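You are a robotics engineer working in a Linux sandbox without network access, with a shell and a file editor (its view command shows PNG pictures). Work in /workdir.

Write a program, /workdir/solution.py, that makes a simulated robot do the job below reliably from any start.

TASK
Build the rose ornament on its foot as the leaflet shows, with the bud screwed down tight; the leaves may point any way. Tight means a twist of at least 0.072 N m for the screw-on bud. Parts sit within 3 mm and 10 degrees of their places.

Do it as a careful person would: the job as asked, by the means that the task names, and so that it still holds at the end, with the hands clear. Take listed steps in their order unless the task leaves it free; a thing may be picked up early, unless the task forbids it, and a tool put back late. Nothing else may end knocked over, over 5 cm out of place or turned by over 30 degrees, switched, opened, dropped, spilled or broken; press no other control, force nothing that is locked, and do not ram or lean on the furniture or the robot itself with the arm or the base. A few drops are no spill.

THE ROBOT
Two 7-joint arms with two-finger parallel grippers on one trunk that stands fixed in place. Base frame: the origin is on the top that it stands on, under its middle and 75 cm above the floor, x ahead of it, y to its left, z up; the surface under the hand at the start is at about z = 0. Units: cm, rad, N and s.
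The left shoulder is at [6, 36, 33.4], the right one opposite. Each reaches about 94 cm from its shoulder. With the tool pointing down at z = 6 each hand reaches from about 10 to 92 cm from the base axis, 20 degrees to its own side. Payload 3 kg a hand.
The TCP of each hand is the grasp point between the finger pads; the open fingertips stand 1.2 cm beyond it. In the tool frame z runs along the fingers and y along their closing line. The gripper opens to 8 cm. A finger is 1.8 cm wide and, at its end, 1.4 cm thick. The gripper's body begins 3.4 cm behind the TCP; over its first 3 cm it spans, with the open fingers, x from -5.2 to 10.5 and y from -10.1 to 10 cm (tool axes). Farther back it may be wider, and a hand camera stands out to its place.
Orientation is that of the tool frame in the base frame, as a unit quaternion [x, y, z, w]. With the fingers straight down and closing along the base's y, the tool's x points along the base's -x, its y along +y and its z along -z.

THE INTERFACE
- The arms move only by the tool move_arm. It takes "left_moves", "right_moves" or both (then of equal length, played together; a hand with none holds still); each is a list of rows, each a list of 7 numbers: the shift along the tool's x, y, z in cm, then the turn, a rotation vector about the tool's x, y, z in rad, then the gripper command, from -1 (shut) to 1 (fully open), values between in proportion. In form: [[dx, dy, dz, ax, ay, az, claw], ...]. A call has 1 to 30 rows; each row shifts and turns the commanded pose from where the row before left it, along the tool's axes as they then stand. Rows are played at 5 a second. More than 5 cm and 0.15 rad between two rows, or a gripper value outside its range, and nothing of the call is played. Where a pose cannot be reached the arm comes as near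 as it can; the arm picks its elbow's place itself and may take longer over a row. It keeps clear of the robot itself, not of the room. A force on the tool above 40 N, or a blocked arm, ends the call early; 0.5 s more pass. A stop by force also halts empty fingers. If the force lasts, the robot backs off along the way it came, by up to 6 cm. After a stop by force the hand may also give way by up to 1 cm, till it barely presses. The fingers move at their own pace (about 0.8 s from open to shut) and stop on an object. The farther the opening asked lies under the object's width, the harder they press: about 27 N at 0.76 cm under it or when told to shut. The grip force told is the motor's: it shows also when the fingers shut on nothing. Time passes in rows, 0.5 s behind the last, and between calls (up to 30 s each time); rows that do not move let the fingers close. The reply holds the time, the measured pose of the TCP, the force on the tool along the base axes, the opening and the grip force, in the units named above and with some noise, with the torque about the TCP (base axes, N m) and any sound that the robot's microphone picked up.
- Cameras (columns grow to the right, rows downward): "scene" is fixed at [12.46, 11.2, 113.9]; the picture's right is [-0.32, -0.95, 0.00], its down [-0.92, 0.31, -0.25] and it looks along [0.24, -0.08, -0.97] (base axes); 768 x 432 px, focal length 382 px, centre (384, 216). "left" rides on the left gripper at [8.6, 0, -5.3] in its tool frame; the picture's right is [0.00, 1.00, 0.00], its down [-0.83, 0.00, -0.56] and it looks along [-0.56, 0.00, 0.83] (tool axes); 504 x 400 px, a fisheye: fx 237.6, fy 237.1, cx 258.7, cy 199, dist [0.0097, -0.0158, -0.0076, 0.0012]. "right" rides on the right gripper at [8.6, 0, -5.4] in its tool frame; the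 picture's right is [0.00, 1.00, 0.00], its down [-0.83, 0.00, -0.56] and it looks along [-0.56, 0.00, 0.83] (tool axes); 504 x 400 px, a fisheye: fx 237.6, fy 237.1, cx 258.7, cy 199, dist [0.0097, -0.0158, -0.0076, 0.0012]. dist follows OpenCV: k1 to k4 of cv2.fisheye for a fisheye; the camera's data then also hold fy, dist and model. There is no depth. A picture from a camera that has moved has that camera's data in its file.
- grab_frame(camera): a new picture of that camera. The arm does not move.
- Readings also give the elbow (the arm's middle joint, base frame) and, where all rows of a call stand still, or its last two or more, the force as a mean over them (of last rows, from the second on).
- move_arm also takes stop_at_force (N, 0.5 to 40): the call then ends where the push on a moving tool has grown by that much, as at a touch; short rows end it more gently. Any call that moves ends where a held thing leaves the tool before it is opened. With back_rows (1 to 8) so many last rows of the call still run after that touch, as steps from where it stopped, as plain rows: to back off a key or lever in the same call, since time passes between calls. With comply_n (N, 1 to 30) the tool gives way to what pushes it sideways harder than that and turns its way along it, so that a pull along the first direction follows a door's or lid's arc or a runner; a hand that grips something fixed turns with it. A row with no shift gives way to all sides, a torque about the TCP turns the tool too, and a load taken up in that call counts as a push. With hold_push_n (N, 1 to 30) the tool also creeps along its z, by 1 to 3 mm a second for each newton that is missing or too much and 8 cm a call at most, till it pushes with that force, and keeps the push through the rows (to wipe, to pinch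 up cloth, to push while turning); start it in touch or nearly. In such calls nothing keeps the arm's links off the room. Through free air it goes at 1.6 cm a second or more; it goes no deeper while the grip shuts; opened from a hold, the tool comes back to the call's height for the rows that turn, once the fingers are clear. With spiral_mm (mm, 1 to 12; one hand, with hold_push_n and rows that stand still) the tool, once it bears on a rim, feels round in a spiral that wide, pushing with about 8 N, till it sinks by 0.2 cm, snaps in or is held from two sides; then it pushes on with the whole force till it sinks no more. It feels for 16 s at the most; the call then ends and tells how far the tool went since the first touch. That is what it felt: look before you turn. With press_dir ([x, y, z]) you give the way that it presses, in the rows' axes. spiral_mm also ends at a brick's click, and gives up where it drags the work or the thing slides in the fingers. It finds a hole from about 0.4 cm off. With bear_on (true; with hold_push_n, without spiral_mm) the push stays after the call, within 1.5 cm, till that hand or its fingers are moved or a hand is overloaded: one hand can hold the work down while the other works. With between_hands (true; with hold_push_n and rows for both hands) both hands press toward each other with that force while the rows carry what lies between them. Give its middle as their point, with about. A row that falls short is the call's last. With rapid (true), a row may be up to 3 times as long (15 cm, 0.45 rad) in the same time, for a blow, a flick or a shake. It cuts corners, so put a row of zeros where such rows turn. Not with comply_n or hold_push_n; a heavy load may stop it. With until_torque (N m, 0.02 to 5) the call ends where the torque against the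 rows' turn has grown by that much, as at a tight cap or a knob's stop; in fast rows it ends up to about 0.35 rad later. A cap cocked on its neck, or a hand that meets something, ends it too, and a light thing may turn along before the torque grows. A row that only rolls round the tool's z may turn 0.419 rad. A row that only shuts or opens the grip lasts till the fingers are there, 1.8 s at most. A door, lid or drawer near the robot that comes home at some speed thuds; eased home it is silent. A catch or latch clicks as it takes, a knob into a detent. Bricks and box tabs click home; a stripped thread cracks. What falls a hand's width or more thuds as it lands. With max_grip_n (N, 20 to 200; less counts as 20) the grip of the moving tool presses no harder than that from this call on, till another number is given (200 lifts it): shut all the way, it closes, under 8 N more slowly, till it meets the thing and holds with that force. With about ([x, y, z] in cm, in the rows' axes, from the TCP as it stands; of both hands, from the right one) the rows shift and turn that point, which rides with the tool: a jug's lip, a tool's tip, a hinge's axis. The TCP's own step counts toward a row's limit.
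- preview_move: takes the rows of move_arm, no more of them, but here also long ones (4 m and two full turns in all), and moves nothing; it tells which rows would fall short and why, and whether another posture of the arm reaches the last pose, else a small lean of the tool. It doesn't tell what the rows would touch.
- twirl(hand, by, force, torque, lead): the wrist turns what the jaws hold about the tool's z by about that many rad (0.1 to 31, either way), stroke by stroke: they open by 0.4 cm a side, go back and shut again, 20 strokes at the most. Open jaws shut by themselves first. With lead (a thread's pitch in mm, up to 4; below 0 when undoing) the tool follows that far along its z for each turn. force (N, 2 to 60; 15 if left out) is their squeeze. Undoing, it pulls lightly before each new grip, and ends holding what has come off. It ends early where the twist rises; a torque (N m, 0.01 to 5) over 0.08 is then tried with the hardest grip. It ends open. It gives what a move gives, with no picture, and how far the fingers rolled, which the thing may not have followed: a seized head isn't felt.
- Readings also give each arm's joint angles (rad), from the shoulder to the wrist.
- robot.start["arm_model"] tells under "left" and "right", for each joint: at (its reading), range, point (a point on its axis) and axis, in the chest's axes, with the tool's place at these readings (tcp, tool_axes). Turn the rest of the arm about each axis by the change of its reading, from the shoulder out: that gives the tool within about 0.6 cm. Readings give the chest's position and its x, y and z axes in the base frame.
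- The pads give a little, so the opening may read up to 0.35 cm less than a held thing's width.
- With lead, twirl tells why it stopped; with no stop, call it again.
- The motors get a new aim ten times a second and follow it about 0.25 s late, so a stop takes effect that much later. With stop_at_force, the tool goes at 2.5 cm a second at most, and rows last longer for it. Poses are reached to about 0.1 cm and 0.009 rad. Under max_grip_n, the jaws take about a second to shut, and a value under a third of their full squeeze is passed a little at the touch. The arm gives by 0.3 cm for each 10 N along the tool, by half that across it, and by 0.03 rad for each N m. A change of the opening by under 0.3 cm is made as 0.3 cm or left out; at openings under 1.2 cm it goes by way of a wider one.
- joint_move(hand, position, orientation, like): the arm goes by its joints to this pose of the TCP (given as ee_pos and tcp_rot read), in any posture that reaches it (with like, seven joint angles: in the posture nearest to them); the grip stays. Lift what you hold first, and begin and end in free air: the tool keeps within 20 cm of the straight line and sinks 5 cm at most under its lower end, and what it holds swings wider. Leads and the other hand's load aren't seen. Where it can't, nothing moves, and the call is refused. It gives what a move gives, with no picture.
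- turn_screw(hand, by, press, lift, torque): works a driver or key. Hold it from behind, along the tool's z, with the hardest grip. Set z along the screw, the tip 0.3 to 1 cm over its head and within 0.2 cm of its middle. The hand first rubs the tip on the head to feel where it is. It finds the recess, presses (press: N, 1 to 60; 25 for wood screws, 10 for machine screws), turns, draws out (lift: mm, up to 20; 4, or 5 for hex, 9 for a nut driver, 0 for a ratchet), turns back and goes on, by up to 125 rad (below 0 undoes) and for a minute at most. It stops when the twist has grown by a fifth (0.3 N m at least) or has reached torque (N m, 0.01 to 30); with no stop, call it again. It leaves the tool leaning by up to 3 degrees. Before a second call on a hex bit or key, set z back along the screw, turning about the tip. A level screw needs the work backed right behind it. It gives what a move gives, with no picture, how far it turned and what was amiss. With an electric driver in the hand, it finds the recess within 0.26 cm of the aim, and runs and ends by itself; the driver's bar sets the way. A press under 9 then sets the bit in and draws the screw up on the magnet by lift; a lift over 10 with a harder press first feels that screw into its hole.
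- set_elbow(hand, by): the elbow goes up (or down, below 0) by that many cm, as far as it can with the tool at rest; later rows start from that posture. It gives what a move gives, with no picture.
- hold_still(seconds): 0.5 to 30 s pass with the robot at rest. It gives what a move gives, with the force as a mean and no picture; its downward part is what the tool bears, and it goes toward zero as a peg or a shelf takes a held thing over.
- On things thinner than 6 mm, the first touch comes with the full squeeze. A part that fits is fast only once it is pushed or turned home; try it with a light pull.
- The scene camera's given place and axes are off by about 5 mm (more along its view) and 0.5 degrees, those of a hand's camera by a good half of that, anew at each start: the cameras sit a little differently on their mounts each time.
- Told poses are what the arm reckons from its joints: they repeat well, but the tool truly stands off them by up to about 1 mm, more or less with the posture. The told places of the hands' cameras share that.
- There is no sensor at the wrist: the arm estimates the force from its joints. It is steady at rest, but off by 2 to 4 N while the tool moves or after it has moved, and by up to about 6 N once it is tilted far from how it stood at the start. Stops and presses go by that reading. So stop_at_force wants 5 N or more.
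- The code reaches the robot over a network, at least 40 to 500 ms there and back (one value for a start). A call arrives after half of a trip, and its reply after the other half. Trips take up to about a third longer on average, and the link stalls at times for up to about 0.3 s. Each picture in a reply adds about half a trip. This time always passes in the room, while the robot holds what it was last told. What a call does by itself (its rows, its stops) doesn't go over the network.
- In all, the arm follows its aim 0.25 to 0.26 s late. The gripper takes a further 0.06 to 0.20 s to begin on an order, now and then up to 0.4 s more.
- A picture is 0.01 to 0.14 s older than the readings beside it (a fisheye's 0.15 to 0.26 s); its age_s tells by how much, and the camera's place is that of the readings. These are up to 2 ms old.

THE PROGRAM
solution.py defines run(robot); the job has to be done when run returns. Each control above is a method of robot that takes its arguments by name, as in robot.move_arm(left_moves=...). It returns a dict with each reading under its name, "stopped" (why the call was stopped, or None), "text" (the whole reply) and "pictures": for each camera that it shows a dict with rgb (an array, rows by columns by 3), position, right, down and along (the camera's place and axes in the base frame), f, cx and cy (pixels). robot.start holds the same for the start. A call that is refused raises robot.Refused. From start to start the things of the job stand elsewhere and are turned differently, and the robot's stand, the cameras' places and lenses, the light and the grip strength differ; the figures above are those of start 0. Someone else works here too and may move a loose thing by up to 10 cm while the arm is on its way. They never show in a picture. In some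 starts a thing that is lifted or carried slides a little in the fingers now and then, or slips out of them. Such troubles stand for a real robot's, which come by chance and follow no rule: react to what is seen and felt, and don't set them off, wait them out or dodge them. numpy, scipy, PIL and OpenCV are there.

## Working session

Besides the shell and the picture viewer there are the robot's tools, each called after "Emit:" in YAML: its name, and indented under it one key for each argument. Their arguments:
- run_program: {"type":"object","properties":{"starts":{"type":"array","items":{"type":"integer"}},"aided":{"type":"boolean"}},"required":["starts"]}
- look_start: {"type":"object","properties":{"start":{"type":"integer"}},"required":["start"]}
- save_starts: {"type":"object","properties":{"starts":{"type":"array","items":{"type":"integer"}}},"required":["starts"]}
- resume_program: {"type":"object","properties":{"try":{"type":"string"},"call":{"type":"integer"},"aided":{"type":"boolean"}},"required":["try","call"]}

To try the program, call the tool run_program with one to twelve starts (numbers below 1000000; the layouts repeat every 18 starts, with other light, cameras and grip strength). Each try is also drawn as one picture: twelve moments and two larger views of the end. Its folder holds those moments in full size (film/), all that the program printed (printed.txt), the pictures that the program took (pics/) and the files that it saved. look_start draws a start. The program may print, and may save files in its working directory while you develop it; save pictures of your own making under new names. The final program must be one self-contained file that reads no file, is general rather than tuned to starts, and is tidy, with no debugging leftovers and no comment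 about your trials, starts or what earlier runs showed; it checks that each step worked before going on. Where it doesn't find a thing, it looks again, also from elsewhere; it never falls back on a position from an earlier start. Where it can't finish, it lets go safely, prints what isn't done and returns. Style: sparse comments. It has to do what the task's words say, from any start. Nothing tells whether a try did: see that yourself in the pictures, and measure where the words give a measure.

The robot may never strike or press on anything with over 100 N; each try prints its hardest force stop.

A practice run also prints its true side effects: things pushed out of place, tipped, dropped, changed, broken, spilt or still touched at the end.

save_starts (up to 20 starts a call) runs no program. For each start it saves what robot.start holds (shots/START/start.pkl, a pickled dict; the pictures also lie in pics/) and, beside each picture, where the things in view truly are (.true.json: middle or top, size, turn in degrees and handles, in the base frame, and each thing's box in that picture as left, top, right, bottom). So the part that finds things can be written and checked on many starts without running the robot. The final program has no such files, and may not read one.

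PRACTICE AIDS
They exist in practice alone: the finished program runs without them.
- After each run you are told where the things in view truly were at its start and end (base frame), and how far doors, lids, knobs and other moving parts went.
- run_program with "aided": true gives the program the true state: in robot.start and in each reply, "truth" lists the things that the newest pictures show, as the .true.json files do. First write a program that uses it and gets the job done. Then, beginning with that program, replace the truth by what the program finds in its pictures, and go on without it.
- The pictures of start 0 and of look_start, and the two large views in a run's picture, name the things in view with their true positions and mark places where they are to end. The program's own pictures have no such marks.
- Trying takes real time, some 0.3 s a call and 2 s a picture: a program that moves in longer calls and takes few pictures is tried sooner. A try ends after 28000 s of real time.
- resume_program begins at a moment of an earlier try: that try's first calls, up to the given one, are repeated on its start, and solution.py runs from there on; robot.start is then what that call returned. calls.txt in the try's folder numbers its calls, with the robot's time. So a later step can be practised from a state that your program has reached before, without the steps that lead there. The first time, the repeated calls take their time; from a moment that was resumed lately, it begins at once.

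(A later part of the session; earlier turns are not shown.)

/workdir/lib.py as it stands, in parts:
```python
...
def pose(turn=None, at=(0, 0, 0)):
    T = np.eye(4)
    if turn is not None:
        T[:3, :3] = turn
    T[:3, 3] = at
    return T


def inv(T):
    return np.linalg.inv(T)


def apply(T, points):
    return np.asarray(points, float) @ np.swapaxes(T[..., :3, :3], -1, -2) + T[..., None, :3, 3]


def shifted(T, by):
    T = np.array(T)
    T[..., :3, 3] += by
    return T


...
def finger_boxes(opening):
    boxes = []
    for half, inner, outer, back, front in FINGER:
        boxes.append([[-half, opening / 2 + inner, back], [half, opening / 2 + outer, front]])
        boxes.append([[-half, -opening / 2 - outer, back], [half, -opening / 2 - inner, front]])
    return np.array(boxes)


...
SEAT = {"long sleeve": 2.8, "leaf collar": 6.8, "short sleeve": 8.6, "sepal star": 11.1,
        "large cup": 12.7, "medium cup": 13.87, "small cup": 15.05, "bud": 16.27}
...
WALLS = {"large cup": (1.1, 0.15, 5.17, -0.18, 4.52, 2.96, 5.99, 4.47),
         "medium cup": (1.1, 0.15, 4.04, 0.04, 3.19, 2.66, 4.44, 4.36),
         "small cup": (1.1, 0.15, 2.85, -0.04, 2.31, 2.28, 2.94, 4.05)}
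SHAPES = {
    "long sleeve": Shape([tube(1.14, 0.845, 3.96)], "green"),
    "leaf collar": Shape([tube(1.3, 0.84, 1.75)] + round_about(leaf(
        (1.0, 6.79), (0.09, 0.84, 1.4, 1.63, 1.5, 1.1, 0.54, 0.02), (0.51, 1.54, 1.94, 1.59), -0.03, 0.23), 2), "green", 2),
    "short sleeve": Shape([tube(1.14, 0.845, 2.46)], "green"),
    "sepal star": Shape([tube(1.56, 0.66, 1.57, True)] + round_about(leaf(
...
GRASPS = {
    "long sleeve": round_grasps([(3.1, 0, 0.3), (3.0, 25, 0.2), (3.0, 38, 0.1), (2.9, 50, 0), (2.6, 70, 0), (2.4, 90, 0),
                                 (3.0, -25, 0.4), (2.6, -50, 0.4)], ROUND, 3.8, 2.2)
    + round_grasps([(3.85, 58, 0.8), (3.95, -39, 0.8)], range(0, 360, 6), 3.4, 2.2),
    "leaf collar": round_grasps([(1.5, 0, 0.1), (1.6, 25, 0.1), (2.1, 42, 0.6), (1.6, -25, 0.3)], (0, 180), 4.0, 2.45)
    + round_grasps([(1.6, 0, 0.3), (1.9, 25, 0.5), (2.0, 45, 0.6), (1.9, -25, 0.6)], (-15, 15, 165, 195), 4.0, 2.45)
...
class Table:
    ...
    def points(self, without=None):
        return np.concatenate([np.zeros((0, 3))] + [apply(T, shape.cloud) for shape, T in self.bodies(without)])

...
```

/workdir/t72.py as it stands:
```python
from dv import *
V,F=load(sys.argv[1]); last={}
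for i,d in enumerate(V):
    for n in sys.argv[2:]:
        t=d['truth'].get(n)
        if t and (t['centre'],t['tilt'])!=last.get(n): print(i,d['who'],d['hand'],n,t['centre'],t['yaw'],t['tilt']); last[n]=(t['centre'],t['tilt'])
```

```bash
cd /workdir && sed -n '1,110p' runs/041_start137/log.txt | cut -c1-200
```

```text
recover []  t=3 call 2 cpu 1
survey []  t=3 call 2 cpu 1
   fit#0 fit_ornament<find_foot foot v[4, 5, 0, 1] 0.64 moved 0.10/0.0 err [-0.   -0.17 -0.  ] tilt 0/0 dyaw 29
   fit#1 fit_ornament<find_foot foot v[5, 6, 7, 4] 0.35 moved 0.17/0.0 err [-25.38 -26.85  -0.  ] tilt 0/0 dyaw 29
   fit#2 fit_ornament<measure_foot foot v[8, 9, 10] 0.65 moved 0.19/0.0 err [-0.05  0.02 -0.  ] tilt 0/0 dyaw 29
   fit#3 fit_ornament<measure_foot foot v[8, 9, 10] 0.83 moved 0.08/0.0 err [ 0.03  0.02 -0.  ] tilt 0/0 dyaw -1
add ['long sleeve']  t=0 call 42 cpu 22
   fit#4 best_rest<inspect long sleeve v[11, 12] 0.90 moved 0.24/2.2 err [-0.12  0.09 -0.02] tilt 0/0
   fit#5 best_rest<inspect long sleeve v[11, 12] 0.24 moved 1.21/1.6 err [ 0.22 -0.84 -1.76] tilt 90/0
take long sleeve: right kind (3.1, 0) sweep 0.0/0.00 lift [ 0.   0.  10.1] q [ 1.15  0.24 -0.    2.2   0.    0.71  1.33]
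   fit#6 confirm<grip long sleeve v[13] 0.89 moved 0.03/0.1 err [-0.09  0.08 -0.02] tilt 0/0
  call 58 move_arm play<jaws<grip<take [28.46 14.7   3.9 ] F[0.2, 0.6, -0.1] M[-0.03, 0.16, -0.08] w2.28  []
   fit#7 fit_ornament<foot_shift foot v[15] 0.85 moved 0.16/0.0 err [ 0.12 -0.12 -0.  ] tilt 0/0 dyaw -1
thread ['right', 'long sleeve']  t=144 call 67 cpu 29
  call 70 move_arm play<jaws<let_go<put_on [26.88 -3.34 14.33] F[-0.3, -0.5, 0.2] M[0.05, -0.17, 0.02] w3.77  ['heard: thud']
   fit#8 fit_ornament<foot_shift foot v[16] 0.77 moved 0.11/0.0 err [ 0.15 -0.09  0.  ] tilt 0/0 dyaw -1
   fit#9 on_stem<add long sleeve v[16] 0.81 moved 0.11/0.5 err [ 0.06 -0.01  0.09] tilt 0/0
add ['leaf collar']  t=0 call 74 cpu 30
   fit#10 best_rest<inspect leaf collar v[17, 18] 0.91 moved 0.25/0.2 err [ 0.04 -0.02 -0.01] tilt 0/0
   fit#11 best_rest<inspect leaf collar v[17, 18] 0.49 moved 0.55/24.9 err [ 0.01 -0.11  0.96] tilt 170/0
take leaf collar: left kind (1.6, 25) sweep 0.0/0.00 lift [ 0.   0.  10.1] q [1.15 0.46 0.   1.88 0.38 1.11 0.69]
   fit#12 confirm<grip leaf collar v[19] 0.91 moved 0.01/0.1 err [ 0.04 -0.01 -0.01] tilt 0/0
  call 92 move_arm play<jaws<grip<take [ 23.27 -18.61   2.7 ] F[2.0, -0.9, 0.0] M[0.17, 0.17, 0.15] w2.45  []
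   fit#13 fit_ornament<foot_shift foot v[21] 0.22 moved 0.22/0.0 err [-0.14  0.07  0.  ] tilt 0/0 dyaw -1
Trouble: the foot has been moved
recover []  t=0 call 99 cpu 34
  call 102 move_arm play<line<feel<set_down [ 23.26 -18.62   3.1 ] F[3.3, -0.3, 0.9] M[-0.13, 0.17, 0.07] w2.45 stopped in row 9 (left hand): the force on the tool changed by as much as was asked; the
  call 103 move_arm play<line<feel<set_down [ 23.27 -18.67   3.1 ] F[3.7, -1.7, 0.8] M[0.16, 0.07, 0.01] w2.45 stopped in row 2 (left hand): the force on the tool changed by as much as was asked; the 
survey []  t=227 call 105 cpu 34
   fit#14 fit_ornament<find_foot foot v[26, 22, 27, 23] 0.60 moved 0.08/0.0 err [-0.   -0.08 -0.  ] tilt 0/0 dyaw -1
   fit#15 fit_ornament<find_foot foot v[26, 22, 27, 23] 0.61 moved 0.13/0.0 err [-0.04 -0.08 -0.  ] tilt 0/0 dyaw -1
   fit#16 fit_ornament<find_foot foot v[27, 28, 26, 29] 0.23 moved 0.22/0.0 err [-25.11 -26.9    0.  ] tilt 0/0 dyaw -1
   fit#17 fit_ornament<measure_foot foot v[30, 31, 32] 0.82 moved 0.11/0.0 err [ 0.01  0.01 -0.  ] tilt 0/0 dyaw -1
   fit#18 fit_ornament<measure_foot foot v[30, 31, 32] 0.83 moved 0.00/0.0 err [ 0.01  0.01 -0.  ] tilt 0/0 dyaw -1
add ['leaf collar']  t=0 call 147 cpu 50
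   fit#19 best_rest<inspect leaf collar v[33, 34] 0.91 moved 0.30/0.4 err [ 0.01 -0.05 -0.01] tilt 0/0
take leaf collar: left kind (1.6, 25) sweep 0.0/0.00 lift [ 0.   0.  10.1] q [1.15 0.46 0.   1.87 0.38 1.11 0.7 ]
   fit#20 confirm<grip leaf collar v[35] 0.92 moved 0.02/0.1 err [ 0.02 -0.07 -0.01] tilt 0/0
  call 165 move_arm play<jaws<grip<take [ 23.32 -18.71   2.73] F[2.2, 0.0, -1.5] M[0.01, 0.38, 0.15] w2.45  []
   fit#21 fit_ornament<foot_shift foot v[37] 0.23 moved 0.13/0.0 err [-0.1   0.07  0.  ] tilt 0/0 dyaw -1
Trouble: the foot has been moved
recover []  t=0 call 172 cpu 54
  call 175 move_arm play<line<feel<set_down [ 23.33 -18.68   2.93] F[3.9, -0.5, -0.3] M[0.12, 0.34, 0.04] w2.45 stopped in row 9 (left hand): the force on the tool changed by as much as was asked; the
  call 176 move_arm play<line<feel<set_down [ 23.33 -18.71   2.93] F[2.6, -1.4, 0.0] M[0.06, 0.31, 0.03] w2.45 stopped in row 1 (left hand): the force on the tool changed by as much as was asked; the 
survey []  t=379 call 178 cpu 55
   fit#22 fit_ornament<find_foot foot v[41, 42, 38, 39] 0.78 moved 0.10/0.0 err [-0.04 -0.07 -0.  ] tilt 0/0 dyaw -1
   fit#23 fit_ornament<find_foot foot v[42, 41, 38, 39] 0.78 moved 0.47/0.0 err [-0.05 -0.07 -0.  ] tilt 0/0 dyaw -1
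   fit#24 fit_ornament<measure_foot foot v[44, 45, 46] 0.79 moved 0.11/0.0 err [ 0.01  0.02 -0.  ] tilt 0/0 dyaw -1
   fit#25 fit_ornament<measure_foot foot v[44, 45, 46] 0.79 moved 0.00/0.0 err [ 0.02  0.02 -0.  ] tilt 0/0 dyaw -1
add ['leaf collar']  t=0 call 213 cpu 69
   fit#26 best_rest<inspect leaf collar v[47, 48] 0.91 moved 0.12/0.5 err [ 0.01  0.   -0.01] tilt 0/0
take leaf collar: left kind (1.6, 25) sweep 0.0/0.00 lift [ 0.   0.  10.1] q [1.15 0.46 0.   1.87 0.38 1.12 0.7 ]
   fit#27 confirm<grip leaf collar v[49] 0.92 moved 0.02/0.1 err [-0.01 -0.02 -0.01] tilt 0/0
  call 231 move_arm play<jaws<grip<take [ 23.28 -18.78   2.74] F[3.0, -1.0, -0.3] M[0.05, 0.21, 0.19] w2.45  []
   fit#28 fit_ornament<foot_shift foot v[51] 0.17 moved 0.18/0.0 err [-0.13  0.13  0.  ] tilt 0/0 dyaw -1
Trouble: the foot has been moved
recover []  t=0 call 238 cpu 74
survey []  t=518 call 243 cpu 74
   fit#29 fit_ornament<find_foot foot v[54, 55, 52, 53] 0.61 moved 0.19/0.0 err [-0.16 -0.06  0.  ] tilt 0/0 dyaw -1
   fit#30 fit_ornament<find_foot foot v[54, 55, 52, 53] 0.61 moved 0.17/0.0 err [-0.17 -0.05  0.  ] tilt 0/0 dyaw -1
   fit#31 fit_ornament<measure_foot foot v[56, 57, 58] 0.82 moved 0.20/0.0 err [ 0.01  0.04 -0.  ] tilt 0/0 dyaw -1
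   fit#32 fit_ornament<measure_foot foot v[56, 57, 58] 0.82 moved 0.00/0.0 err [ 0.01  0.04 -0.  ] tilt 0/0 dyaw 1
add ['leaf collar']  t=0 call 271 cpu 85
   fit#33 best_rest<inspect leaf collar v[59, 60] 0.91 moved 0.29/0.3 err [ 0.06  0.01 -0.01] tilt 0/0
   fit#34 best_rest<inspect leaf collar v[59, 60] 0.56 moved 0.57/24.1 err [-0.06 -0.15  1.1 ] tilt 163/0
take leaf collar: left kind (1.6, 25) sweep 0.0/0.00 lift [ 0.   0.  10.1] q [1.15 0.46 0.   1.87 0.39 1.11 0.7 ]
   fit#35 confirm<grip leaf collar v[61] 0.91 moved 0.03/0.1 err [ 0.07  0.03 -0.01] tilt 0/0
  call 289 move_arm play<jaws<grip<take [ 23.21 -18.7    2.73] F[4.6, -1.2, -1.6] M[0.08, 0.42, 0.02] w2.45  []
   fit#36 fit_ornament<foot_shift foot v[63] 0.38 moved 0.07/0.0 err [-0.06  0.06  0.  ] tilt 0/0 dyaw 1
Trouble: the foot has been moved
recover []  t=0 call 296 cpu 89
survey []  t=642 call 301 cpu 89
   fit#37 fit_ornament<find_foot foot v[68, 64, 69, 65] 0.69 moved 0.06/0.0 err [ 0.01 -0.02 -0.  ] tilt 0/0 dyaw 1
   fit#38 fit_ornament<find_foot foot v[68, 64, 69, 65] 0.69 moved 0.20/0.0 err [ 0.   -0.02 -0.  ] tilt 0/0 dyaw 1
   fit#39 fit_ornament<measure_foot foot v[71, 72, 73] 0.80 moved 0.06/0.0 err [ 0.03  0.04 -0.  ] tilt 0/0 dyaw 1
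   fit#40 fit_ornament<measure_foot foot v[71, 72, 73] 0.80 moved 0.00/0.0 err [ 0.03  0.03 -0.  ] tilt 0/0 dyaw -1
add ['leaf collar']  t=0 call 339 cpu 107
   fit#41 best_rest<inspect leaf collar v[74, 75] 0.91 moved 0.20/0.3 err [ 0.06  0.05 -0.01] tilt 0/0
take leaf collar: left kind (1.6, 25) sweep 0.0/0.00 lift [ 0.   0.  10.1] q [1.15 0.46 0.   1.88 0.39 1.11 0.7 ]
   fit#42 confirm<grip leaf collar v[76] 0.92 moved 0.03/0.1 err [ 0.06  0.02 -0.01] tilt 0/0
  call 357 move_arm play<jaws<grip<take [ 23.07 -18.77   2.69] F[4.2, -0.3, 0.6] M[0.05, 0.34, 0.19] w2.45  []
   fit#43 fit_ornament<foot_shift foot v[78] 0.58 moved 0.09/0.0 err [-0.02  0.11  0.  ] tilt 0/0 dyaw -1
  call 365 move_arm play<line<go<put_on [26.94 -3.41 22.06] F[3.6, 1.8, 0.0] M[-0.21, 0.31, 0.03] w1.66 stopped in row 4 (left hand): the held thing left the tool; the commanded pose is now the measur
Trouble: the left hand did not get there: stopped in row 4 (left hand): the held thing left the tool; the commanded pose is now the measured one
recover []  t=778 call 365 cpu 112
survey []  t=791 call 371 cpu 112
   fit#44 fit_ornament<find_foot foot v[81, 79, 82, 80] 0.53 moved 0.21/0.0 err [ 0.05 -0.15 -0.  ] tilt 0/0 dyaw -1
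   fit#45 fit_ornament<find_foot foot v[81, 79, 82, 80] 0.52 moved 0.13/0.0 err [ 0.02 -0.15 -0.  ] tilt 0/0 dyaw -1
   fit#46 fit_ornament<find_foot foot v[81, 82, 80] 0.13 moved 0.22/0.0 err [-25.68 -25.18   0.  ] tilt 0/0 dyaw -1
   fit#47 fit_ornament<measure_foot foot v[83, 84, 85] 0.66 moved 0.21/0.0 err [ 0.03  0.06 -0.  ] tilt 0/0 dyaw -1
   fit#48 fit_ornament<measure_foot foot v[83, 84, 85] 0.66 moved 0.00/0.0 err [ 0.03  0.06 -0.  ] tilt 0/0 dyaw -1
add ['leaf collar']  t=0 call 400 cpu 127
survey []  t=0 call 400 cpu 127
   fit#49 fit_ornament<find_foot foot v[89, 86, 90, 87] 0.51 moved 0.20/0.0 err [-0.05 -0.12  0.  ] tilt 0/0 dyaw -1
   fit#50 fit_ornament<find_foot foot v[89, 90, 86, 87] 0.51 moved 0.09/0.0 err [-0.05 -0.13  0.  ] tilt 0/0 dyaw -1
   fit#51 fit_ornament<find_foot foot v[90, 89, 91, 88] 0.20 moved 0.32/0.0 err [-25.06 -26.79  -0.  ] tilt 0/0 dyaw -1
   fit#52 fit_ornament<measure_foot foot v[92, 93, 94] 0.65 moved 0.16/0.0 err [ 0.02  0.02 -0.  ] tilt 0/0 dyaw -1
   fit#53 fit_ornament<measure_foot foot v[92, 93, 94] 0.65 moved 0.01/0.0 err [ 0.02  0.03 -0.  ] tilt 0/0 dyaw 2
survey []  t=0 call 438 cpu 140
   fit#54 fit_ornament<find_foot foot v[99, 95, 100, 96] 0.59 moved 0.08/0.0 err [ 0.02 -0.05 -0.  ] tilt 0/0 dyaw 2
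   fit#55 fit_ornament<find_foot foot v[99, 95, 100, 96] 0.58 moved 0.18/0.0 err [ 0.01 -0.05 -0.  ] tilt 0/0 dyaw 2
   fit#56 fit_ornament<find_foot foot v[100, 101, 99, 95] 0.25 moved 0.21/0.0 err [-25.48 -27.11   0.  ] tilt 0/0 dyaw 2
   fit#57 fit_ornament<measure_foot foot v[102, 103, 104] 0.64 moved 0.09/0.0 err [ 0.02  0.04 -0.  ] tilt 0/0 dyaw 2
   fit#58 fit_ornament<measure_foot foot v[102, 103, 104] 0.65 moved 0.00/0.0 err [ 0.02  0.04 -0.  ] tilt 0/0 dyaw 2
Trouble: the leaf collar is not to be seen
recover []  t=0 call 480 cpu 156
survey []  t=0 call 480 cpu 156
   fit#59 fit_ornament<find_foot foot v[107, 105, 106] 0.54 moved 0.19/0.0 err [ 0.16 -0.09 -0.  ] tilt 0/0 dyaw 2
   fit#60 fit_ornament<find_foot foot v[107, 105, 106] 0.53 moved 0.25/0.0 err [ 0.12 -0.09 -0.  ] tilt 0/0 dyaw 2
   fit#61 fit_ornament<find_foot foot v[107, 106] 0.04 moved 0.39/0.0 err [-24.92 -25.9   -0.  ] tilt 0/0 dyaw 2
```

```bash
cd /workdir && sed -n '130,195p' runs/041_start126/log.txt | cut -c1-220
```

```text
   fit#81 confirm<grip bud v[78] 0.84 moved 0.09/0.4 err [-0.07 -0.09 -0.1 ] tilt 89/89
  call 410 move_arm play<jaws<grip<take [ 32.45 -26.52   2.53] F[1.9, -1.7, 0.3] M[0.17, 0.26, 0.04] w3.04  []
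   fit#82 fit_ornament<foot_shift foot v[80] 0.70 moved 0.08/0.0 err [0.01 0.01 0.  ] tilt 0/0 dyaw -0
thread ['left', 'bud']  t=747 call 419 cpu 123
   fit#83 fit_ornament<foot_shift foot v[81] 0.78 moved 0.04/0.0 err [ 0.05  0.09 -0.  ] tilt 0/0 dyaw -0
   fit#84 on_stem<add bud v[81] 0.79 moved 0.76/0.4 err [0.02 0.06 0.08] tilt 0/0
   fit#85 on_stem<add bud v[81] 0.78 moved 0.06/0.4 err [0.02 0.06 0.11] tilt 0/0
screw []  t=0 call 427 cpu 124
   fit#86 fit_ornament<foot_shift foot v[82] 0.69 moved 0.05/0.0 err [-0.03  0.05  0.  ] tilt 0/0 dyaw -0
  call 434 twirl screw<step<run<run [21.61 -1.91 21.72] F[-1.5, 1.0, 0.9] M[0.0, -0.16, 0.04] w4.77  ['fingers rolled: 7.679']
  call 435 twirl screw<step<run<run [21.65 -1.94 21.44] F[-0.9, -0.8, -0.2] M[0.12, 0.1, 0.05] w4.74  ['fingers rolled: 11.537']
  call 436 twirl screw<step<run<run [21.7  -1.74 21.23] F[-0.6, 1.6, -1.1] M[-0.14, 0.04, 0.01] w4.77  ['fingers rolled: 9.39']
  call 437 twirl screw<step<run<run [21.59 -1.64 21.26] F[1.1, 0.6, -0.4] M[0.01, 0.19, 0.07] w4.74 the twist at the wrist rose to the torque asked for ['fingers rolled: 9.198']
  call 441 move_arm play<jaws<tighten<screw [21.63 -1.88 21.4 ] F[0.4, 1.6, -0.5] M[-0.13, 0.13, 0.02] w3.04  []
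  call 443 move_arm play<tighten<screw<step [21.6  -1.86 21.39] F[-2.0, 0.0, -0.8] M[0.13, 0.05, 0.06] w3.04 stopped in row 3 (left hand): the torque grew by the amount asked; the commanded pose is now the measured one [
   fit#87 fit_ornament<foot_shift foot v[83] 0.41 moved 0.48/0.0 err [-0.24  0.04  0.  ] tilt 0/0 dyaw 24
   fit#88 on_stem<screw bud v[83] 0.63 moved 0.40/0.8 err [-0.19 -0.44 -0.38] tilt 0/0
   fit#89 on_stem<screw bud v[83] 0.30 moved 0.36/0.3 err [-0.19 -0.44  0.39] tilt 0/0
   fit#90 fit_ornament<foot_shift foot v[84] 0.44 moved 0.65/0.0 err [0.03 0.17 0.  ] tilt 0/0 dyaw 24
   fit#91 on_stem<screw bud v[83, 84] 0.51 moved 0.38/0.8 err [-0.2  -0.44 -0.36] tilt 0/0
   fit#92 on_stem<screw bud v[83, 84] 0.27 moved 0.33/1.1 err [-0.2  -0.44  0.42] tilt 0/0
   fit#93 fit_ornament<foot_shift foot v[85] 0.45 moved 0.30/0.0 err [ 0.04 -0.26 -0.  ] tilt 0/0 dyaw 24
   fit#94 on_stem<screw bud v[83, 84, 85] 0.42 moved 0.28/2.0 err [-0.19 -0.44 -0.26] tilt 0/0
   fit#95 on_stem<screw bud v[83, 84, 85] 0.38 moved 0.73/0.7 err [-0.19 -0.43 -0.01] tilt 0/0
   fit#96 on_stem<screw bud v[83, 84, 85] 0.20 moved 0.09/0.4 err [-0.2  -0.44  1.33] tilt 0/0
Trouble: the bud is not screwed down
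recover []  t=0 call 455 cpu 127
survey []  t=0 call 455 cpu 127
   fit#97 fit_ornament<find_foot foot v[90, 87, 89, 86] 0.34 moved 0.19/0.0 err [-0.15 -0.26 -0.  ] tilt 0/0 dyaw 24
   fit#98 fit_ornament<find_foot foot v[90, 87, 89, 86] 0.36 moved 0.14/0.0 err [-0.19 -0.06 -0.  ] tilt 0/0 dyaw 24
   fit#99 fit_ornament<find_foot foot v[90, 91, 89, 86] 0.13 moved 0.31/0.0 err [-20.09 -28.72  -0.  ] tilt 0/0 dyaw 24
   fit#100 fit_ornament<find_foot foot v[90, 91, 89, 86] 0.12 moved 0.18/0.0 err [-21.24 -31.48   0.  ] tilt 0/0 dyaw 24
   fit#101 fit_ornament<find_foot foot v[91, 90, 89, 88] 0.12 moved 0.94/0.0 err [  7.31 -49.59  -0.  ] tilt 0/0 dyaw 24
   fit#102 fit_ornament<find_foot foot v[91, 90, 89, 88] 0.13 moved 0.29/0.0 err [ -3.14 -50.06   0.  ] tilt 0/0 dyaw 24
   fit#103 fit_ornament<find_foot foot v[90, 91, 89, 86] 0.13 moved 0.51/0.0 err [-17.72 -30.5    0.  ] tilt 0/0 dyaw 24
   fit#104 fit_ornament<find_foot foot v[88, 87, 86, 89] 0.12 moved 0.71/0.0 err [-13.93  36.77  -0.  ] tilt 0/0 dyaw 24
Trouble: the foot is not to be seen
recover []  t=0 call 480 cpu 131
survey []  t=0 call 480 cpu 131
   fit#105 fit_ornament<find_foot foot v[95, 94, 92, 96] 0.54 moved 0.45/0.0 err [-0.12 -0.    0.  ] tilt 0/0 dyaw 24
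   fit#106 fit_ornament<find_foot foot v[95, 94, 92, 96] 0.55 moved 0.16/0.0 err [-0.11  0.06  0.  ] tilt 0/0 dyaw 24
   fit#107 fit_ornament<find_foot foot v[95, 94, 96, 93] 0.09 moved 0.72/0.0 err [-20.5  -28.35   0.  ] tilt 0/0 dyaw 24
   fit#108 fit_ornament<measure_foot foot v[97, 98, 99] 0.48 moved 0.12/0.0 err [-0.01  0.12  0.  ] tilt 0/0 dyaw 24
   fit#109 fit_ornament<measure_foot foot v[97, 98, 99] 0.55 moved 0.02/7.8 err [0.01 0.1  0.  ] tilt 0/0 dyaw -4
   fit#110 fit_ornament<measure_foot foot v[97, 98, 99] 0.71 moved 0.03/0.6 err [-0.    0.08  0.  ] tilt 0/0 dyaw 0
   fit#111 fit_ornament<measure_foot foot v[97, 98, 99] 0.67 moved 0.02/9.1 err [0.   0.09 0.  ] tilt 0/0 dyaw 3
   fit#112 fit_ornament<measure_foot foot v[97, 98, 99] 0.46 moved 0.01/2.7 err [-0.01  0.1  -0.  ] tilt 0/0 dyaw 21
   fit#113 fit_ornament<measure_foot foot v[97, 98, 99] 0.46 moved 0.01/0.2 err [0.01 0.11 0.  ] tilt 0/0 dyaw 36
   fit#114 fit_ornament<measure_foot foot v[97, 98, 99] 0.49 moved 0.02/1.9 err [-0.01  0.1   0.  ] tilt 0/0 dyaw -22
add ['bud']  t=0 call 515 cpu 139
   fit#115 fit_ornament<foot_shift foot v[100] 0.78 moved 0.06/0.0 err [0.06 0.08 0.  ] tilt 0/0 dyaw 0
   fit#116 on_stem<add bud v[100] 0.73 moved 0.02/0.0 err [0.01 0.09 0.04] tilt 0/0
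   fit#117 on_stem<add bud v[100] 0.71 moved 0.69/0.0 err [0.01 0.08 0.06] tilt 0/0
screw []  t=0 call 519 cpu 140
   fit#118 fit_ornament<foot_shift foot v[101] 0.83 moved 0.04/0.0 err [0.04 0.08 0.  ] tilt 0/0 dyaw 0
  call 526 twirl screw<step<run<run [21.85 -1.34 21.34] F[-2.3, -1.9, -0.4] M[-0.02, -0.34, 0.15] w4.77 the twist at the wrist rose to the torque asked for ['fingers rolled: 0.0']
  call 530 move_arm play<jaws<tighten<screw [21.85 -1.34 21.34] F[-2.2, -1.9, -0.4] M[-0.03, -0.32, 0.15] w3.04  []
  call 532 move_arm play<tighten<screw<step [21.8  -1.28 21.32] F[-2.5, -3.7, 0.7] M[0.21, -0.38, 0.11] w3.04 stopped in row 7 (right hand): the torque grew by the amount asked; the commanded pose is now the measured one
  call 535 move_arm play<jaws<tighten<screw [21.77 -1.27 21.41] F[-1.8, 0.2, -2.0] M[-0.08, -0.24, 0.06] w2.98  []
  call 537 move_arm play<tighten<screw<step [21.76 -1.22 21.4 ] F[-2.9, -1.0, 0.1] M[0.12, -0.35, 0.03] w2.98 stopped in row 2 (right hand): the torque grew by the amount asked; the commanded pose is now the measured one
   fit#119 fit_ornament<foot_shift foot v[102] 0.81 moved 0.12/0.0 err [-0.04  0.09  0.  ] tilt 0/0 dyaw -1
   fit#120 on_stem<screw bud v[102] 0.72 moved 0.02/1.3 err [ 0.02 -0.02  0.04] tilt 0/0
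   fit#121 on_stem<screw bud v[102] 0.68 moved 0.67/1.3 err [ 0.02 -0.02  0.08] tilt 0/0
The rose is built and its bud is tight.
END t=1185 cpu 141 {'foot': ([21.8, -1.3, 8.7], 48.0, 0, 0.0), 'long sleeve': ([21.8, -1.3, 4.8], -154.0, 0, 2.8), 'leaf collar': ([21.8, -1.2, 7.8], -47.0, 0, 6.8), 'short sleeve': ([21.8, -1.3, 9.8], 158.0, 0, 8.6), 's
```

```bash
cd /workdir && export OMP_NUM_THREADS=1 && python3 dv.py 041_start137 13 21 36 43 v79 47; cp m0.png m1.png; python3 dv.py 041_start134 v85 99 v87 v88 v89 82; python3 t72.py 041_start134 'medium cup' 'small cup' | tail -12
```

```text
0 survey<run<run left medium cup [34.8, -36.9, 3.1] -138.0 0
0 survey<run<run left small cup [32.6, 14.9, 2.5] -2.0 25
56 take<add<step right small cup [32.6, 14.9, 2.5] -2.0 24
68 take<add<step left medium cup [34.9, -36.8, 14.6] -136.0 1
69 put_on<add<step left medium cup [29.6, -3.7, 26.8] -30.0 2
70 glance<on_stem<add left medium cup [30.4, -2.4, 16.1] -30.0 0
74 survey<run<run left small cup [31.9, 11.9, 2.0] 110.0 0
85 take<add<step right small cup [32.1, 11.8, 14.5] 112.0 1
86 put_on<add<step right small cup [30.8, -1.6, 28.3] 114.0 1
87 glance<on_stem<add right medium cup [29.0, -4.9, 18.3] 1.0 34
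87 glance<on_stem<add right small cup [28.2, -5.8, 18.7] 148.0 33
```

View /workdir/m1.png

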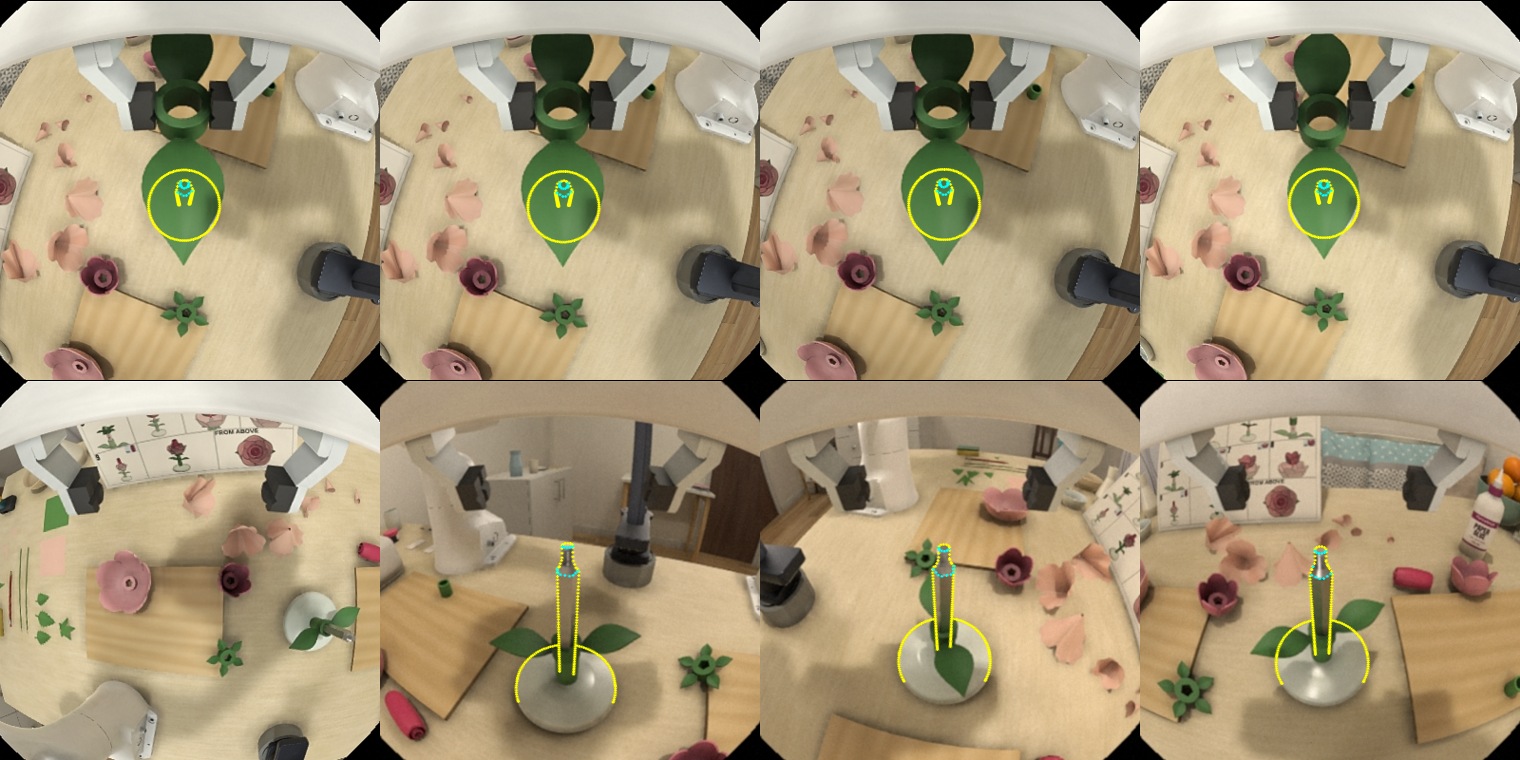

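View /workdir/m0.png

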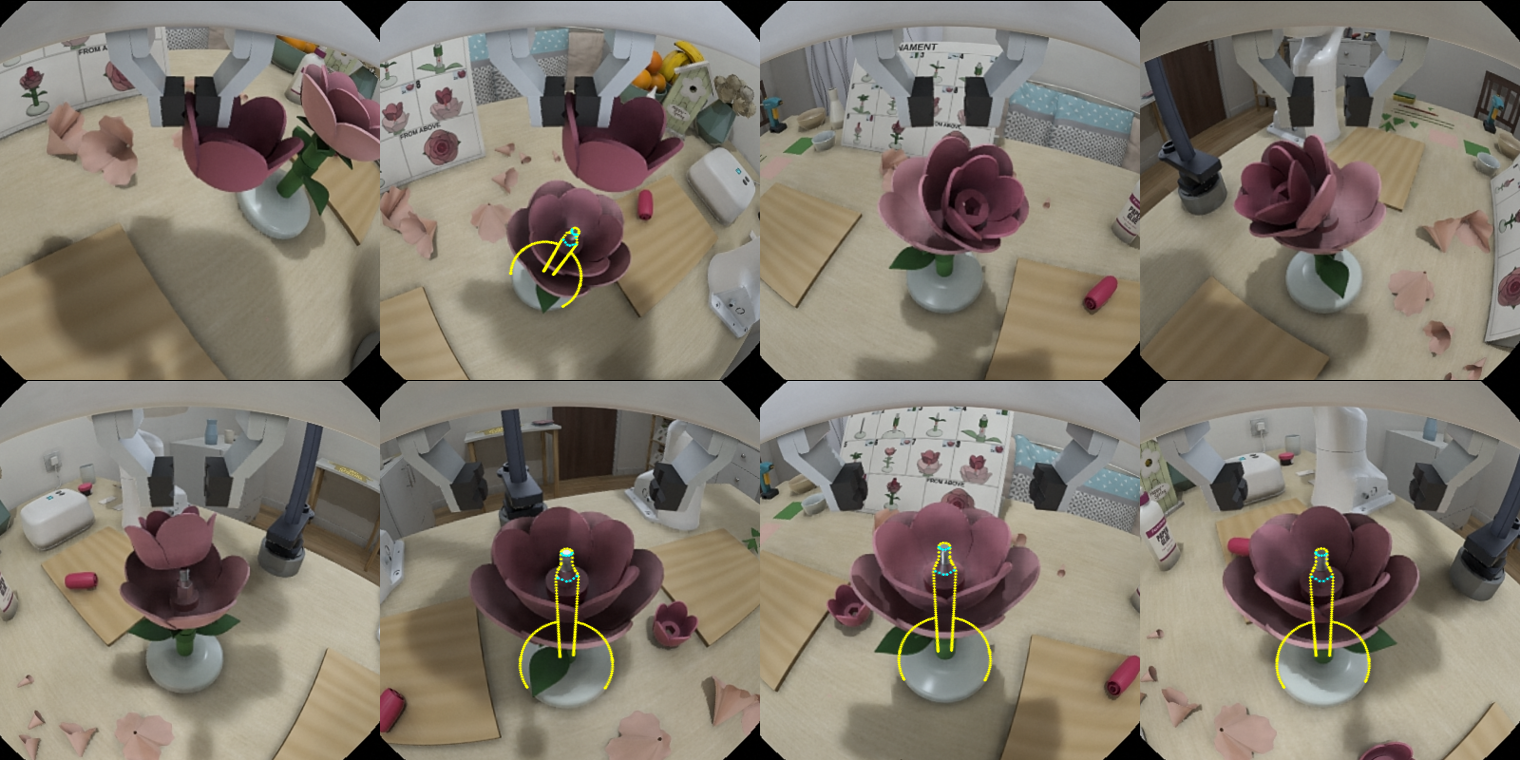

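```bash
cd /workdir && ls runs/041_start134 runs/041_start134/film | head -40; sed -n '422,434p' runs/041_start134/calls.txt | cut -c1-400; cat x_flip.py | head -70
```

```text
runs/041_start134:
calls.txt
dev.pkl
film
film.png
log.txt
pics
printed.txt
solution.py
states.pkl

runs/041_start134/film:
00_0s.png
01_34s.png
02_74s.png
03_108s.png
04_155s.png
05_219s.png
06_289s.png
07_397s.png
08_496s.png
09_689s.png
10_806s.png
11_929s.png
422 734.1 s joint_move
423 735.2 s hold_still
424 735.2 s grab_frame
425 737.1 s move_arm
426 738.4 s move_arm
427 741.4 s move_arm
428 743.1 s move_arm
429 744.7 s move_arm
430 747.1 s joint_move
431 748.2 s hold_still
432 748.2 s grab_frame
433 751.5 s joint_move
434 753.9 s joint_move

FLIP = ['large cup']
_step = Job.step
def _flip(job, name):
    t, rig = job.table, job.rig
    T = t.inspect(name); p = job.plan_pick(name, T)[1]
    G = job.take(name, T, p)
    best = (np.inf,)
    turns = Rotation.random(6000, random_state=1).as_matrix(); turns = turns[(turns[:, 2, 2] < -0.72) & (turns[:, 2, 2] > -0.85)]
    for (c, place), extra in itertools.product(t.free_places(name)[:2], (0, 3, 6)):
        U = np.array([pose(R, place - R @ SHAPES[name].middle) for R in turns]); U[:, 2, 3] += 0.2 - apply(U, SHAPES[name].points)[..., 2].min(1)
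        up = np.maximum(0, 0.5 - hand_bottom(U @ G, 3)) + extra; tools = shifted(U @ G, up[:, None] * Z)
        q, f = rig.arms[p.hand].postures(shifted(tools, 6 * Z)); passed, good = rig.follow(p.hand, q, [tools])
        cost = np.where(f & good & (rig.working_room(p.hand, passed[:, -1]) > 0), rig.effort(p.hand, q) + c + up, np.inf); i = cost.argmin()
        best = min(best, (cost[i], q[i], tools[i], up[i], turns[i, 2, 2]), key=first)
    print('lay', best[0], best[3:])
    rig.travel(p.hand, best[1]); job.feel(p.hand, best[2]); job.let_go(p.hand, 5)
    job.go(p.hand, shifted(rig.tool(p.hand), -5 * rig.tool(p.hand)[:3, 2] * [1, 1, 0] + 2 * Z), step=0.7); job.go(p.hand, shifted(rig.tool(p.hand), 10 * Z))
def step(self, name):
    t = self.table
    while FLIP:
        n = FLIP.pop(0); print('FLIP', n); _flip(self, n); self.table.survey(); print(DEV['truth'][n], 'FLIPPED call', DEV['calls'])
    n = 'large cup'
    if DEV['truth'][n]['tilt'] < 90: raise RuntimeError('not flipped')
    for i in range(3):
        T = t.inspect(n); p = self.pickings(n, T, plain_grasps(n))[0][1]; G = self.take(n, T, p)
        print('HELD', DEV['truth'][n], gap(G, p.grasp.tool))
        if i == 2: p, G = self.hand_over(n, p.hand, G); raise RuntimeError('enough')
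        t.loose[n] = [(0, self.set_down(p.hand, self.held[p.hand].origin) @ inv(G))]; t.refresh()
Job.step = step
```

```bash
cd /workdir && cat > x_p1.py <<'E'


import sys
np.set_printoptions(precision=2, suppress=True, linewidth=220)
def show(robot, tag, cams=('right',)):
    for c in cams:
        r = robot.grab_frame(camera=c)
        print(tag, c, [(t['name'][:6], t['centre'], t['tilt']) for t in r.get('truth') or [] if 'petal cup' in t['name']])
def run(robot):
    sys.stdout = open('log.txt', 'w', buffering=1)
    s = robot.hold_still(seconds=0.5); print(s['text'])
    def tool(s): return pose(Rotation.from_quat(s['right_tcp_rot']).as_matrix(), s['right_ee_pos'])
    def say(s): print('  ', s['right_ee_pos'], 'F', s['right_wrist_force'], 'w', s['right_grip_width'], s['stopped'])
    print(tool(s)); show(robot, 'start')
    s = robot.move_arm(right_moves=[[0, 0, 0, 0, 0, 0, 1.4 / 4 - 1]]); say(s); robot.hold_still(seconds=0.5); show(robot, 'open')
    for i in range(6):
        s = robot.move_arm(right_moves=[[0, 0, -0.7, 0, 0, 0, 1.4 / 4 - 1]]); say(s); robot.hold_still(seconds=0.5); show(robot, 'back%d' % i)
E
cat lib.py x_p1.py > solution.py
```

```text
(no output)
```

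Emit:
resume_program:
  try: "041_start134"
  call: 427
  aided: true

```text
start 134: the program ran to its end; ended at 757 s after 23 calls; force stops 0; side effects: none; picture: runs/042_start134/film.png
truly, at the start (base frame, cm): ornament foot middle [30.4, -2.3, 8.7], turned 43.0 degrees; long stem sleeve middle [22.9, 38.0, 2.9], turned 131.0 degrees; leaf collar middle [26.2, -15.4, 1.9], turned 18.0 degrees; short stem sleeve middle [20.0, -25.7, 2.2], turned 38.0 degrees; sepal star middle [20.7, 20.7, 1.7], turned -99.0 degrees; large petal cup middle [34.4, 39.3, 3.2], turned -159.0 degrees; medium petal cup middle [34.8, -36.9, 3.1], turned -138.0 degrees; small petal cup middle [32.6, 14.9, 2.5], turned -2.0 degrees; screw-on bud middle [33.4, -25.1, 2.5], turned -64.0 degrees; glue nozzle middle [48.0, -34.5, 16.9], turned to 120.0 degrees (shut 0.0, open 120.0); glue bottle collar middle [48.0, -34.5, 15.0], turned -128.0 degrees; bird house ornament middle [50.9, -60.7, 13.8], turned -144.0 degrees; orange middle [67.4, -59.1, 16.4], turned -90.0 degrees; leaflet middle [66.8, 18.0, 13.3], turned -90.0 degrees; oval sign middle [50.0, -59.5, 9.1], turned -144.0 degrees; orange middle [64.7, -52.6, 10.6], turned -41.0 degrees
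truly, at the end (base frame, cm): ornament foot middle [30.4, -2.3, 8.7], turned 43.0 degrees; long stem sleeve middle [30.4, -2.3, 4.8], turned -133.0 degrees; leaf collar middle [30.4, -2.2, 7.8], turned 136.0 degrees; short stem sleeve middle [30.4, -2.3, 9.8], turned 56.0 degrees; sepal star middle [30.2, -2.6, 11.9], turned -30.0 degrees; large petal cup middle [30.5, -2.1, 14.9], turned -30.0 degrees; medium petal cup middle [30.4, -2.4, 16.1], turned -28.0 degrees; small petal cup middle [30.4, -2.4, 17.1], turned 116.0 degrees; screw-on bud middle [32.3, -26.1, 2.5], turned -135.0 degrees; narrow three-petal cone middle [42.9, 1.4, 2.7], its own corners [[40.3, 4.3, 0.2], [41.7, -2.4, 0.2], [45.4, -1.4, 0.2], [46.0, 4.1, 0.1]], 67% lying open; wide three-petal cone middle [45.3, 12.7, 1.8], its own corners [[40.5, 13.7, 0.9], [45.0, 12.2, 6.7], [47.0, 13.8, 5.5], [46.6, 10.7, 0.0]], 50% lying open; wide two-petal cone middle [49.6, -3.6, 1.1], its own corners [[46.6, -2.8, 2.3], [48.6, -6.3, 0.1], [49.7, -7.0, 1.5], [51.4, -2.1, 0.4]], 47% lying open; one-petal cone middle [54.1, -10.0, 0.6], its own corners [[52.4, -8.9, 1.3], [52.3, -11.1, 1.1], [55.7, -10.3, 0.2], [55.7, -9.9, 0.2]], 84% lying open; flattened three-petal cone middle [50.9, 18.6, 1.2], its own corners [[50.1, 20.8, 0.1], [47.4, 15.8, 0.0], [56.0, 14.2, 0.5], [50.5, 20.8, 0.3]], 62% lying open; narrow two-petal cone middle [57.2, -6.8, 0.7], its own corners [[54.7, -7.4, 1.5], [54.6, -7.5, 0.9], [57.1, -9.5, 1.1], [58.5, -5.5, 0.4]], 100% lying open; paper bud middle [52.0, -16.9, 0.4], its own corners [[50.4, -15.8, 0.5], [50.2, -17.2, 0.5], [53.5, -17.5, 0.2], [53.6, -17.1, 0.2]], 100% lying open
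truly, parts that move: glue nozzle turns from 0 (shut) to 120 (open) degrees: 120 at the start, 120 to 120 on the way, 120 at the end; thirty second key slides from 0 (shut) to 2 (open) mm: -0 at the start, -0 to -0 on the way, -0 at the end; sixty second key slides from 0 (shut) to 2 (open) mm: -0 at the start, -0 to -0 on the way, -0 at the end
```

```bash
cd /workdir && d=$(ls -d runs/042*); cat $d/log.txt | cut -c1-220; ls $d/pics | head -30
```

```text
clock: 742.5
left_ee_pos: [41.92, 35.99, 76.28]
left_tcp_rot: [0.257, 0.913, 0.085, 0.304]
left_wrist_force: [1.3, -0.2, 1.0]
left_mean force: [1.36, -0.19, 0.94]
left_moment: [-0.17, 0.19, -0.07]
left_grip_width: 8.0
left_gripper_force: 0.0
left_joint angles: [0.01, -0.7, -0.005, 1.801, -0.005, 1.4, -0.546]
left_elbow: [-8.01, 36.19, 62.89]
right_ee_pos: [31.73, 0.23, 19.41]
right_tcp_rot: [0.273, 0.956, -0.108, -0.023]
right_wrist_force: [1.8, 2.0, 4.1]
right_mean force: [1.82, 1.98, 4.27]
right_moment: [-0.02, 0.06, 0.08]
right_grip_width: 0.39
right_gripper_force: 19.6
right_joint angles: [0.93, 0.017, 0.031, 2.402, -0.035, 0.944, 1.543]
right_elbow: [11.0, -28.8, 64.9]
chest position: [-0.01, 0.01, 33.41]
chest axes: [[1.0, 0.0, 0.0], [0.0, 1.0, 0.0], [0.0, 0.0, 1.0]]
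[[-0.85  0.52 -0.1  31.73]
 [ 0.53  0.83 -0.19  0.23]
 [-0.01 -0.22 -0.98 19.41]
 [ 0.    0.    0.    1.  ]]
start right [('large ', [30.5, -2.1, 14.9], 0), ('medium', [30.4, -2.4, 16.1], 0), ('small ', [30.4, -2.4, 17.1], 0)]
   [31.69, 0.15, 19.18] F [0.7, 0.7, 3.0] w 1.38 None
open right [('large ', [30.5, -2.1, 14.9], 0), ('medium', [30.4, -2.4, 16.1], 1), ('small ', [30.4, -2.3, 17.1], 1)]
   [31.74, 0.25, 19.77] F [0.2, -0.9, -1.8] w 1.36 None
back0 right [('large ', [30.5, -2.1, 14.9], 0), ('medium', [30.4, -2.4, 16.1], 0), ('small ', [30.4, -2.4, 17.1], 0)]
   [31.84, 0.43, 20.48] F [0.1, 0.3, -1.4] w 1.39 None
back1 right [('large ', [30.5, -2.1, 14.9], 0), ('medium', [30.4, -2.4, 16.1], 0), ('small ', [30.4, -2.4, 17.1], 0)]
   [31.91, 0.55, 21.16] F [0.3, -0.3, -2.4] w 1.39 None
back2 right [('large ', [30.5, -2.1, 14.9], 0), ('medium', [30.4, -2.4, 16.1], 0), ('small ', [30.4, -2.4, 17.1], 0)]
   [31.99, 0.78, 21.87] F [1.1, 0.0, -1.2] w 1.39 None
back3 right [('large ', [30.5, -2.1, 14.9], 0), ('medium', [30.4, -2.4, 16.1], 0), ('small ', [30.4, -2.4, 17.1], 0)]
   [32.07, 0.86, 22.52] F [1.1, -0.5, -0.7] w 1.39 None
back4 right [('large ', [30.5, -2.1, 14.9], 0), ('medium', [30.4, -2.4, 16.1], 0), ('small ', [30.4, -2.4, 17.1], 0)]
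   [32.12, 0.99, 23.16] F [1.0, 0.3, -2.0] w 1.39 None
back5 right [('large ', [30.5, -2.1, 14.9], 0), ('medium', [30.4, -2.4, 16.1], 0), ('small ', [30.4, -2.4, 17.1], 0)]
477_right.json
477_right.png
480_right.json
480_right.png
483_right.json
483_right.png
486_right.json
486_right.png
489_right.json
489_right.png
492_right.json
492_right.png
495_right.json
495_right.png
498_right.json
498_right.png
```

```bash
cd /workdir && export OMP_NUM_THREADS=1 && cat > t82.py <<'E'
from dv import *
def dense(sh,n=60000):
    rng=np.random.default_rng(0); c=sh.points[sh.faces]; a=np.linalg.norm(np.cross(c[:,1]-c[:,0],c[:,2]-c[:,0]),axis=1)
    k=rng.choice(len(a),n,p=a/a.sum()); return np.einsum('nk,nkj->nj',rng.dirichlet([1,1,1],n),c[k])
def sd(tool,opening,pts):
    L=apply(inv(tool),pts); out=9
    for lo,hi in finger_boxes(opening):
        d=np.maximum(lo-L,L-hi); out=min(out,(np.linalg.norm(np.maximum(d,0),axis=1)+np.minimum(d.max(1),0)).min())
    return out
D={n:dense(SHAPES[n]) for n in list(WALLS)+['stem','sepal star']}
for n,o in (('small cup','medium cup'),('medium cup','large cup'),('large cup','sepal star')):
    outer=D[o]+SEAT[o]*Z
    for g in GRASPS[n][::5]:
        if g.width>1: continue
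        tool=pose(None,SEAT[n]*Z)@g.tool
        print(n,g.kind,'tcp z %.2f'%tool[2,3],' | '.join('op %.1f: '%op+' '.join('%.2f'%sd(shifted(tool,up*Z),op,outer) for up in (0,0.2,0.4,0.6)) for op in (0.4,1.2,1.4)),'stem %.2f'%sd(tool,1.4,D['stem']))
E
python3 t82.py; python3 - <<'E'
from PIL import Image
import glob
d=glob.glob('/workdir/runs/042*')[0]
ims=[Image.open(d+'/pics/%d_right.png'%k).rotate(180).crop((100,40,420,360)).resize((480,480)) for k in (477,480,483)]
o=Image.new('RGB',(1440,480)); [o.paste(im,(480*i,0)) for i,im in enumerate(ims)]; o.save('/workdir/m0.png')
E
```

```text
small cup (1, 0) tcp z 19.13 op 0.4: -0.04 0.11 0.29 0.47 | op 1.2: -0.04 0.11 0.29 0.47 | op 1.4: -0.04 0.11 0.29 0.47 stem 0.99
small cup (1, 18) tcp z 19.28 op 0.4: 0.17 0.30 0.43 0.58 | op 1.2: 0.17 0.30 0.43 0.58 | op 1.4: 0.17 0.30 0.43 0.58 stem 0.98
small cup (1, -18) tcp z 19.28 op 0.4: 0.16 0.30 0.43 0.59 | op 1.2: 0.16 0.30 0.43 0.59 | op 1.4: 0.16 0.30 0.43 0.59 stem 0.97
small cup (-1, 0) tcp z 19.13 op 0.4: -0.04 0.11 0.29 0.47 | op 1.2: -0.04 0.11 0.29 0.47 | op 1.4: -0.04 0.11 0.29 0.47 stem 0.99
small cup (-1, 18) tcp z 19.28 op 0.4: 0.16 0.30 0.43 0.59 | op 1.2: 0.16 0.30 0.43 0.59 | op 1.4: 0.16 0.30 0.43 0.59 stem 0.97
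small cup (-1, -18) tcp z 19.28 op 0.4: 0.17 0.30 0.43 0.58 | op 1.2: 0.17 0.30 0.43 0.58 | op 1.4: 0.17 0.30 0.43 0.58 stem 0.98
medium cup (1, 0) tcp z 18.23 op 0.4: -0.01 0.13 0.29 0.46 | op 1.2: -0.02 0.11 0.27 0.44 | op 1.4: -0.02 0.11 0.27 0.44 stem 1.62
medium cup (1, 18) tcp z 18.37 op 0.4: 0.19 0.33 0.48 0.65 | op 1.2: 0.19 0.32 0.46 0.61 | op 1.4: 0.19 0.32 0.46 0.61 stem 1.64
medium cup (1, -18) tcp z 18.37 op 0.4: 0.22 0.36 0.50 0.64 | op 1.2: 0.22 0.36 0.50 0.64 | op 1.4: 0.22 0.36 0.50 0.64 stem 1.64
medium cup (-1, 0) tcp z 18.23 op 0.4: -0.01 0.13 0.29 0.46 | op 1.2: -0.02 0.11 0.27 0.44 | op 1.4: -0.02 0.11 0.27 0.44 stem 1.62
medium cup (-1, 18) tcp z 18.37 op 0.4: 0.22 0.36 0.50 0.64 | op 1.2: 0.22 0.36 0.50 0.64 | op 1.4: 0.22 0.36 0.50 0.64 stem 1.64
medium cup (-1, -18) tcp z 18.37 op 0.4: 0.19 0.33 0.48 0.65 | op 1.2: 0.19 0.32 0.46 0.61 | op 1.4: 0.19 0.32 0.46 0.61 stem 1.64
large cup (1, 0) tcp z 17.16 op 0.4: 4.46 4.63 4.80 4.97 | op 1.2: 4.48 4.66 4.82 4.98 | op 1.4: 4.49 4.68 4.83 4.99 stem 3.09
large cup (1, 18) tcp z 17.29 op 0.4: 4.44 4.61 4.78 4.95 | op 1.2: 4.46 4.64 4.81 4.97 | op 1.4: 4.47 4.65 4.82 4.98 stem 3.09
large cup (1, -18) tcp z 17.29 op 0.4: 4.44 4.61 4.78 4.95 | op 1.2: 4.46 4.64 4.81 4.97 | op 1.4: 4.47 4.65 4.83 4.98 stem 3.09
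large cup (-1, 0) tcp z 17.16 op 0.4: 4.46 4.63 4.80 4.97 | op 1.2: 4.48 4.66 4.82 4.98 | op 1.4: 4.49 4.68 4.83 4.99 stem 3.09
large cup (-1, 18) tcp z 17.29 op 0.4: 4.44 4.61 4.78 4.95 | op 1.2: 4.46 4.64 4.81 4.97 | op 1.4: 4.47 4.65 4.83 4.98 stem 3.09
large cup (-1, -18) tcp z 17.29 op 0.4: 4.44 4.61 4.78 4.95 | op 1.2: 4.46 4.64 4.81 4.97 | op 1.4: 4.47 4.65 4.82 4.98 stem 3.09
```

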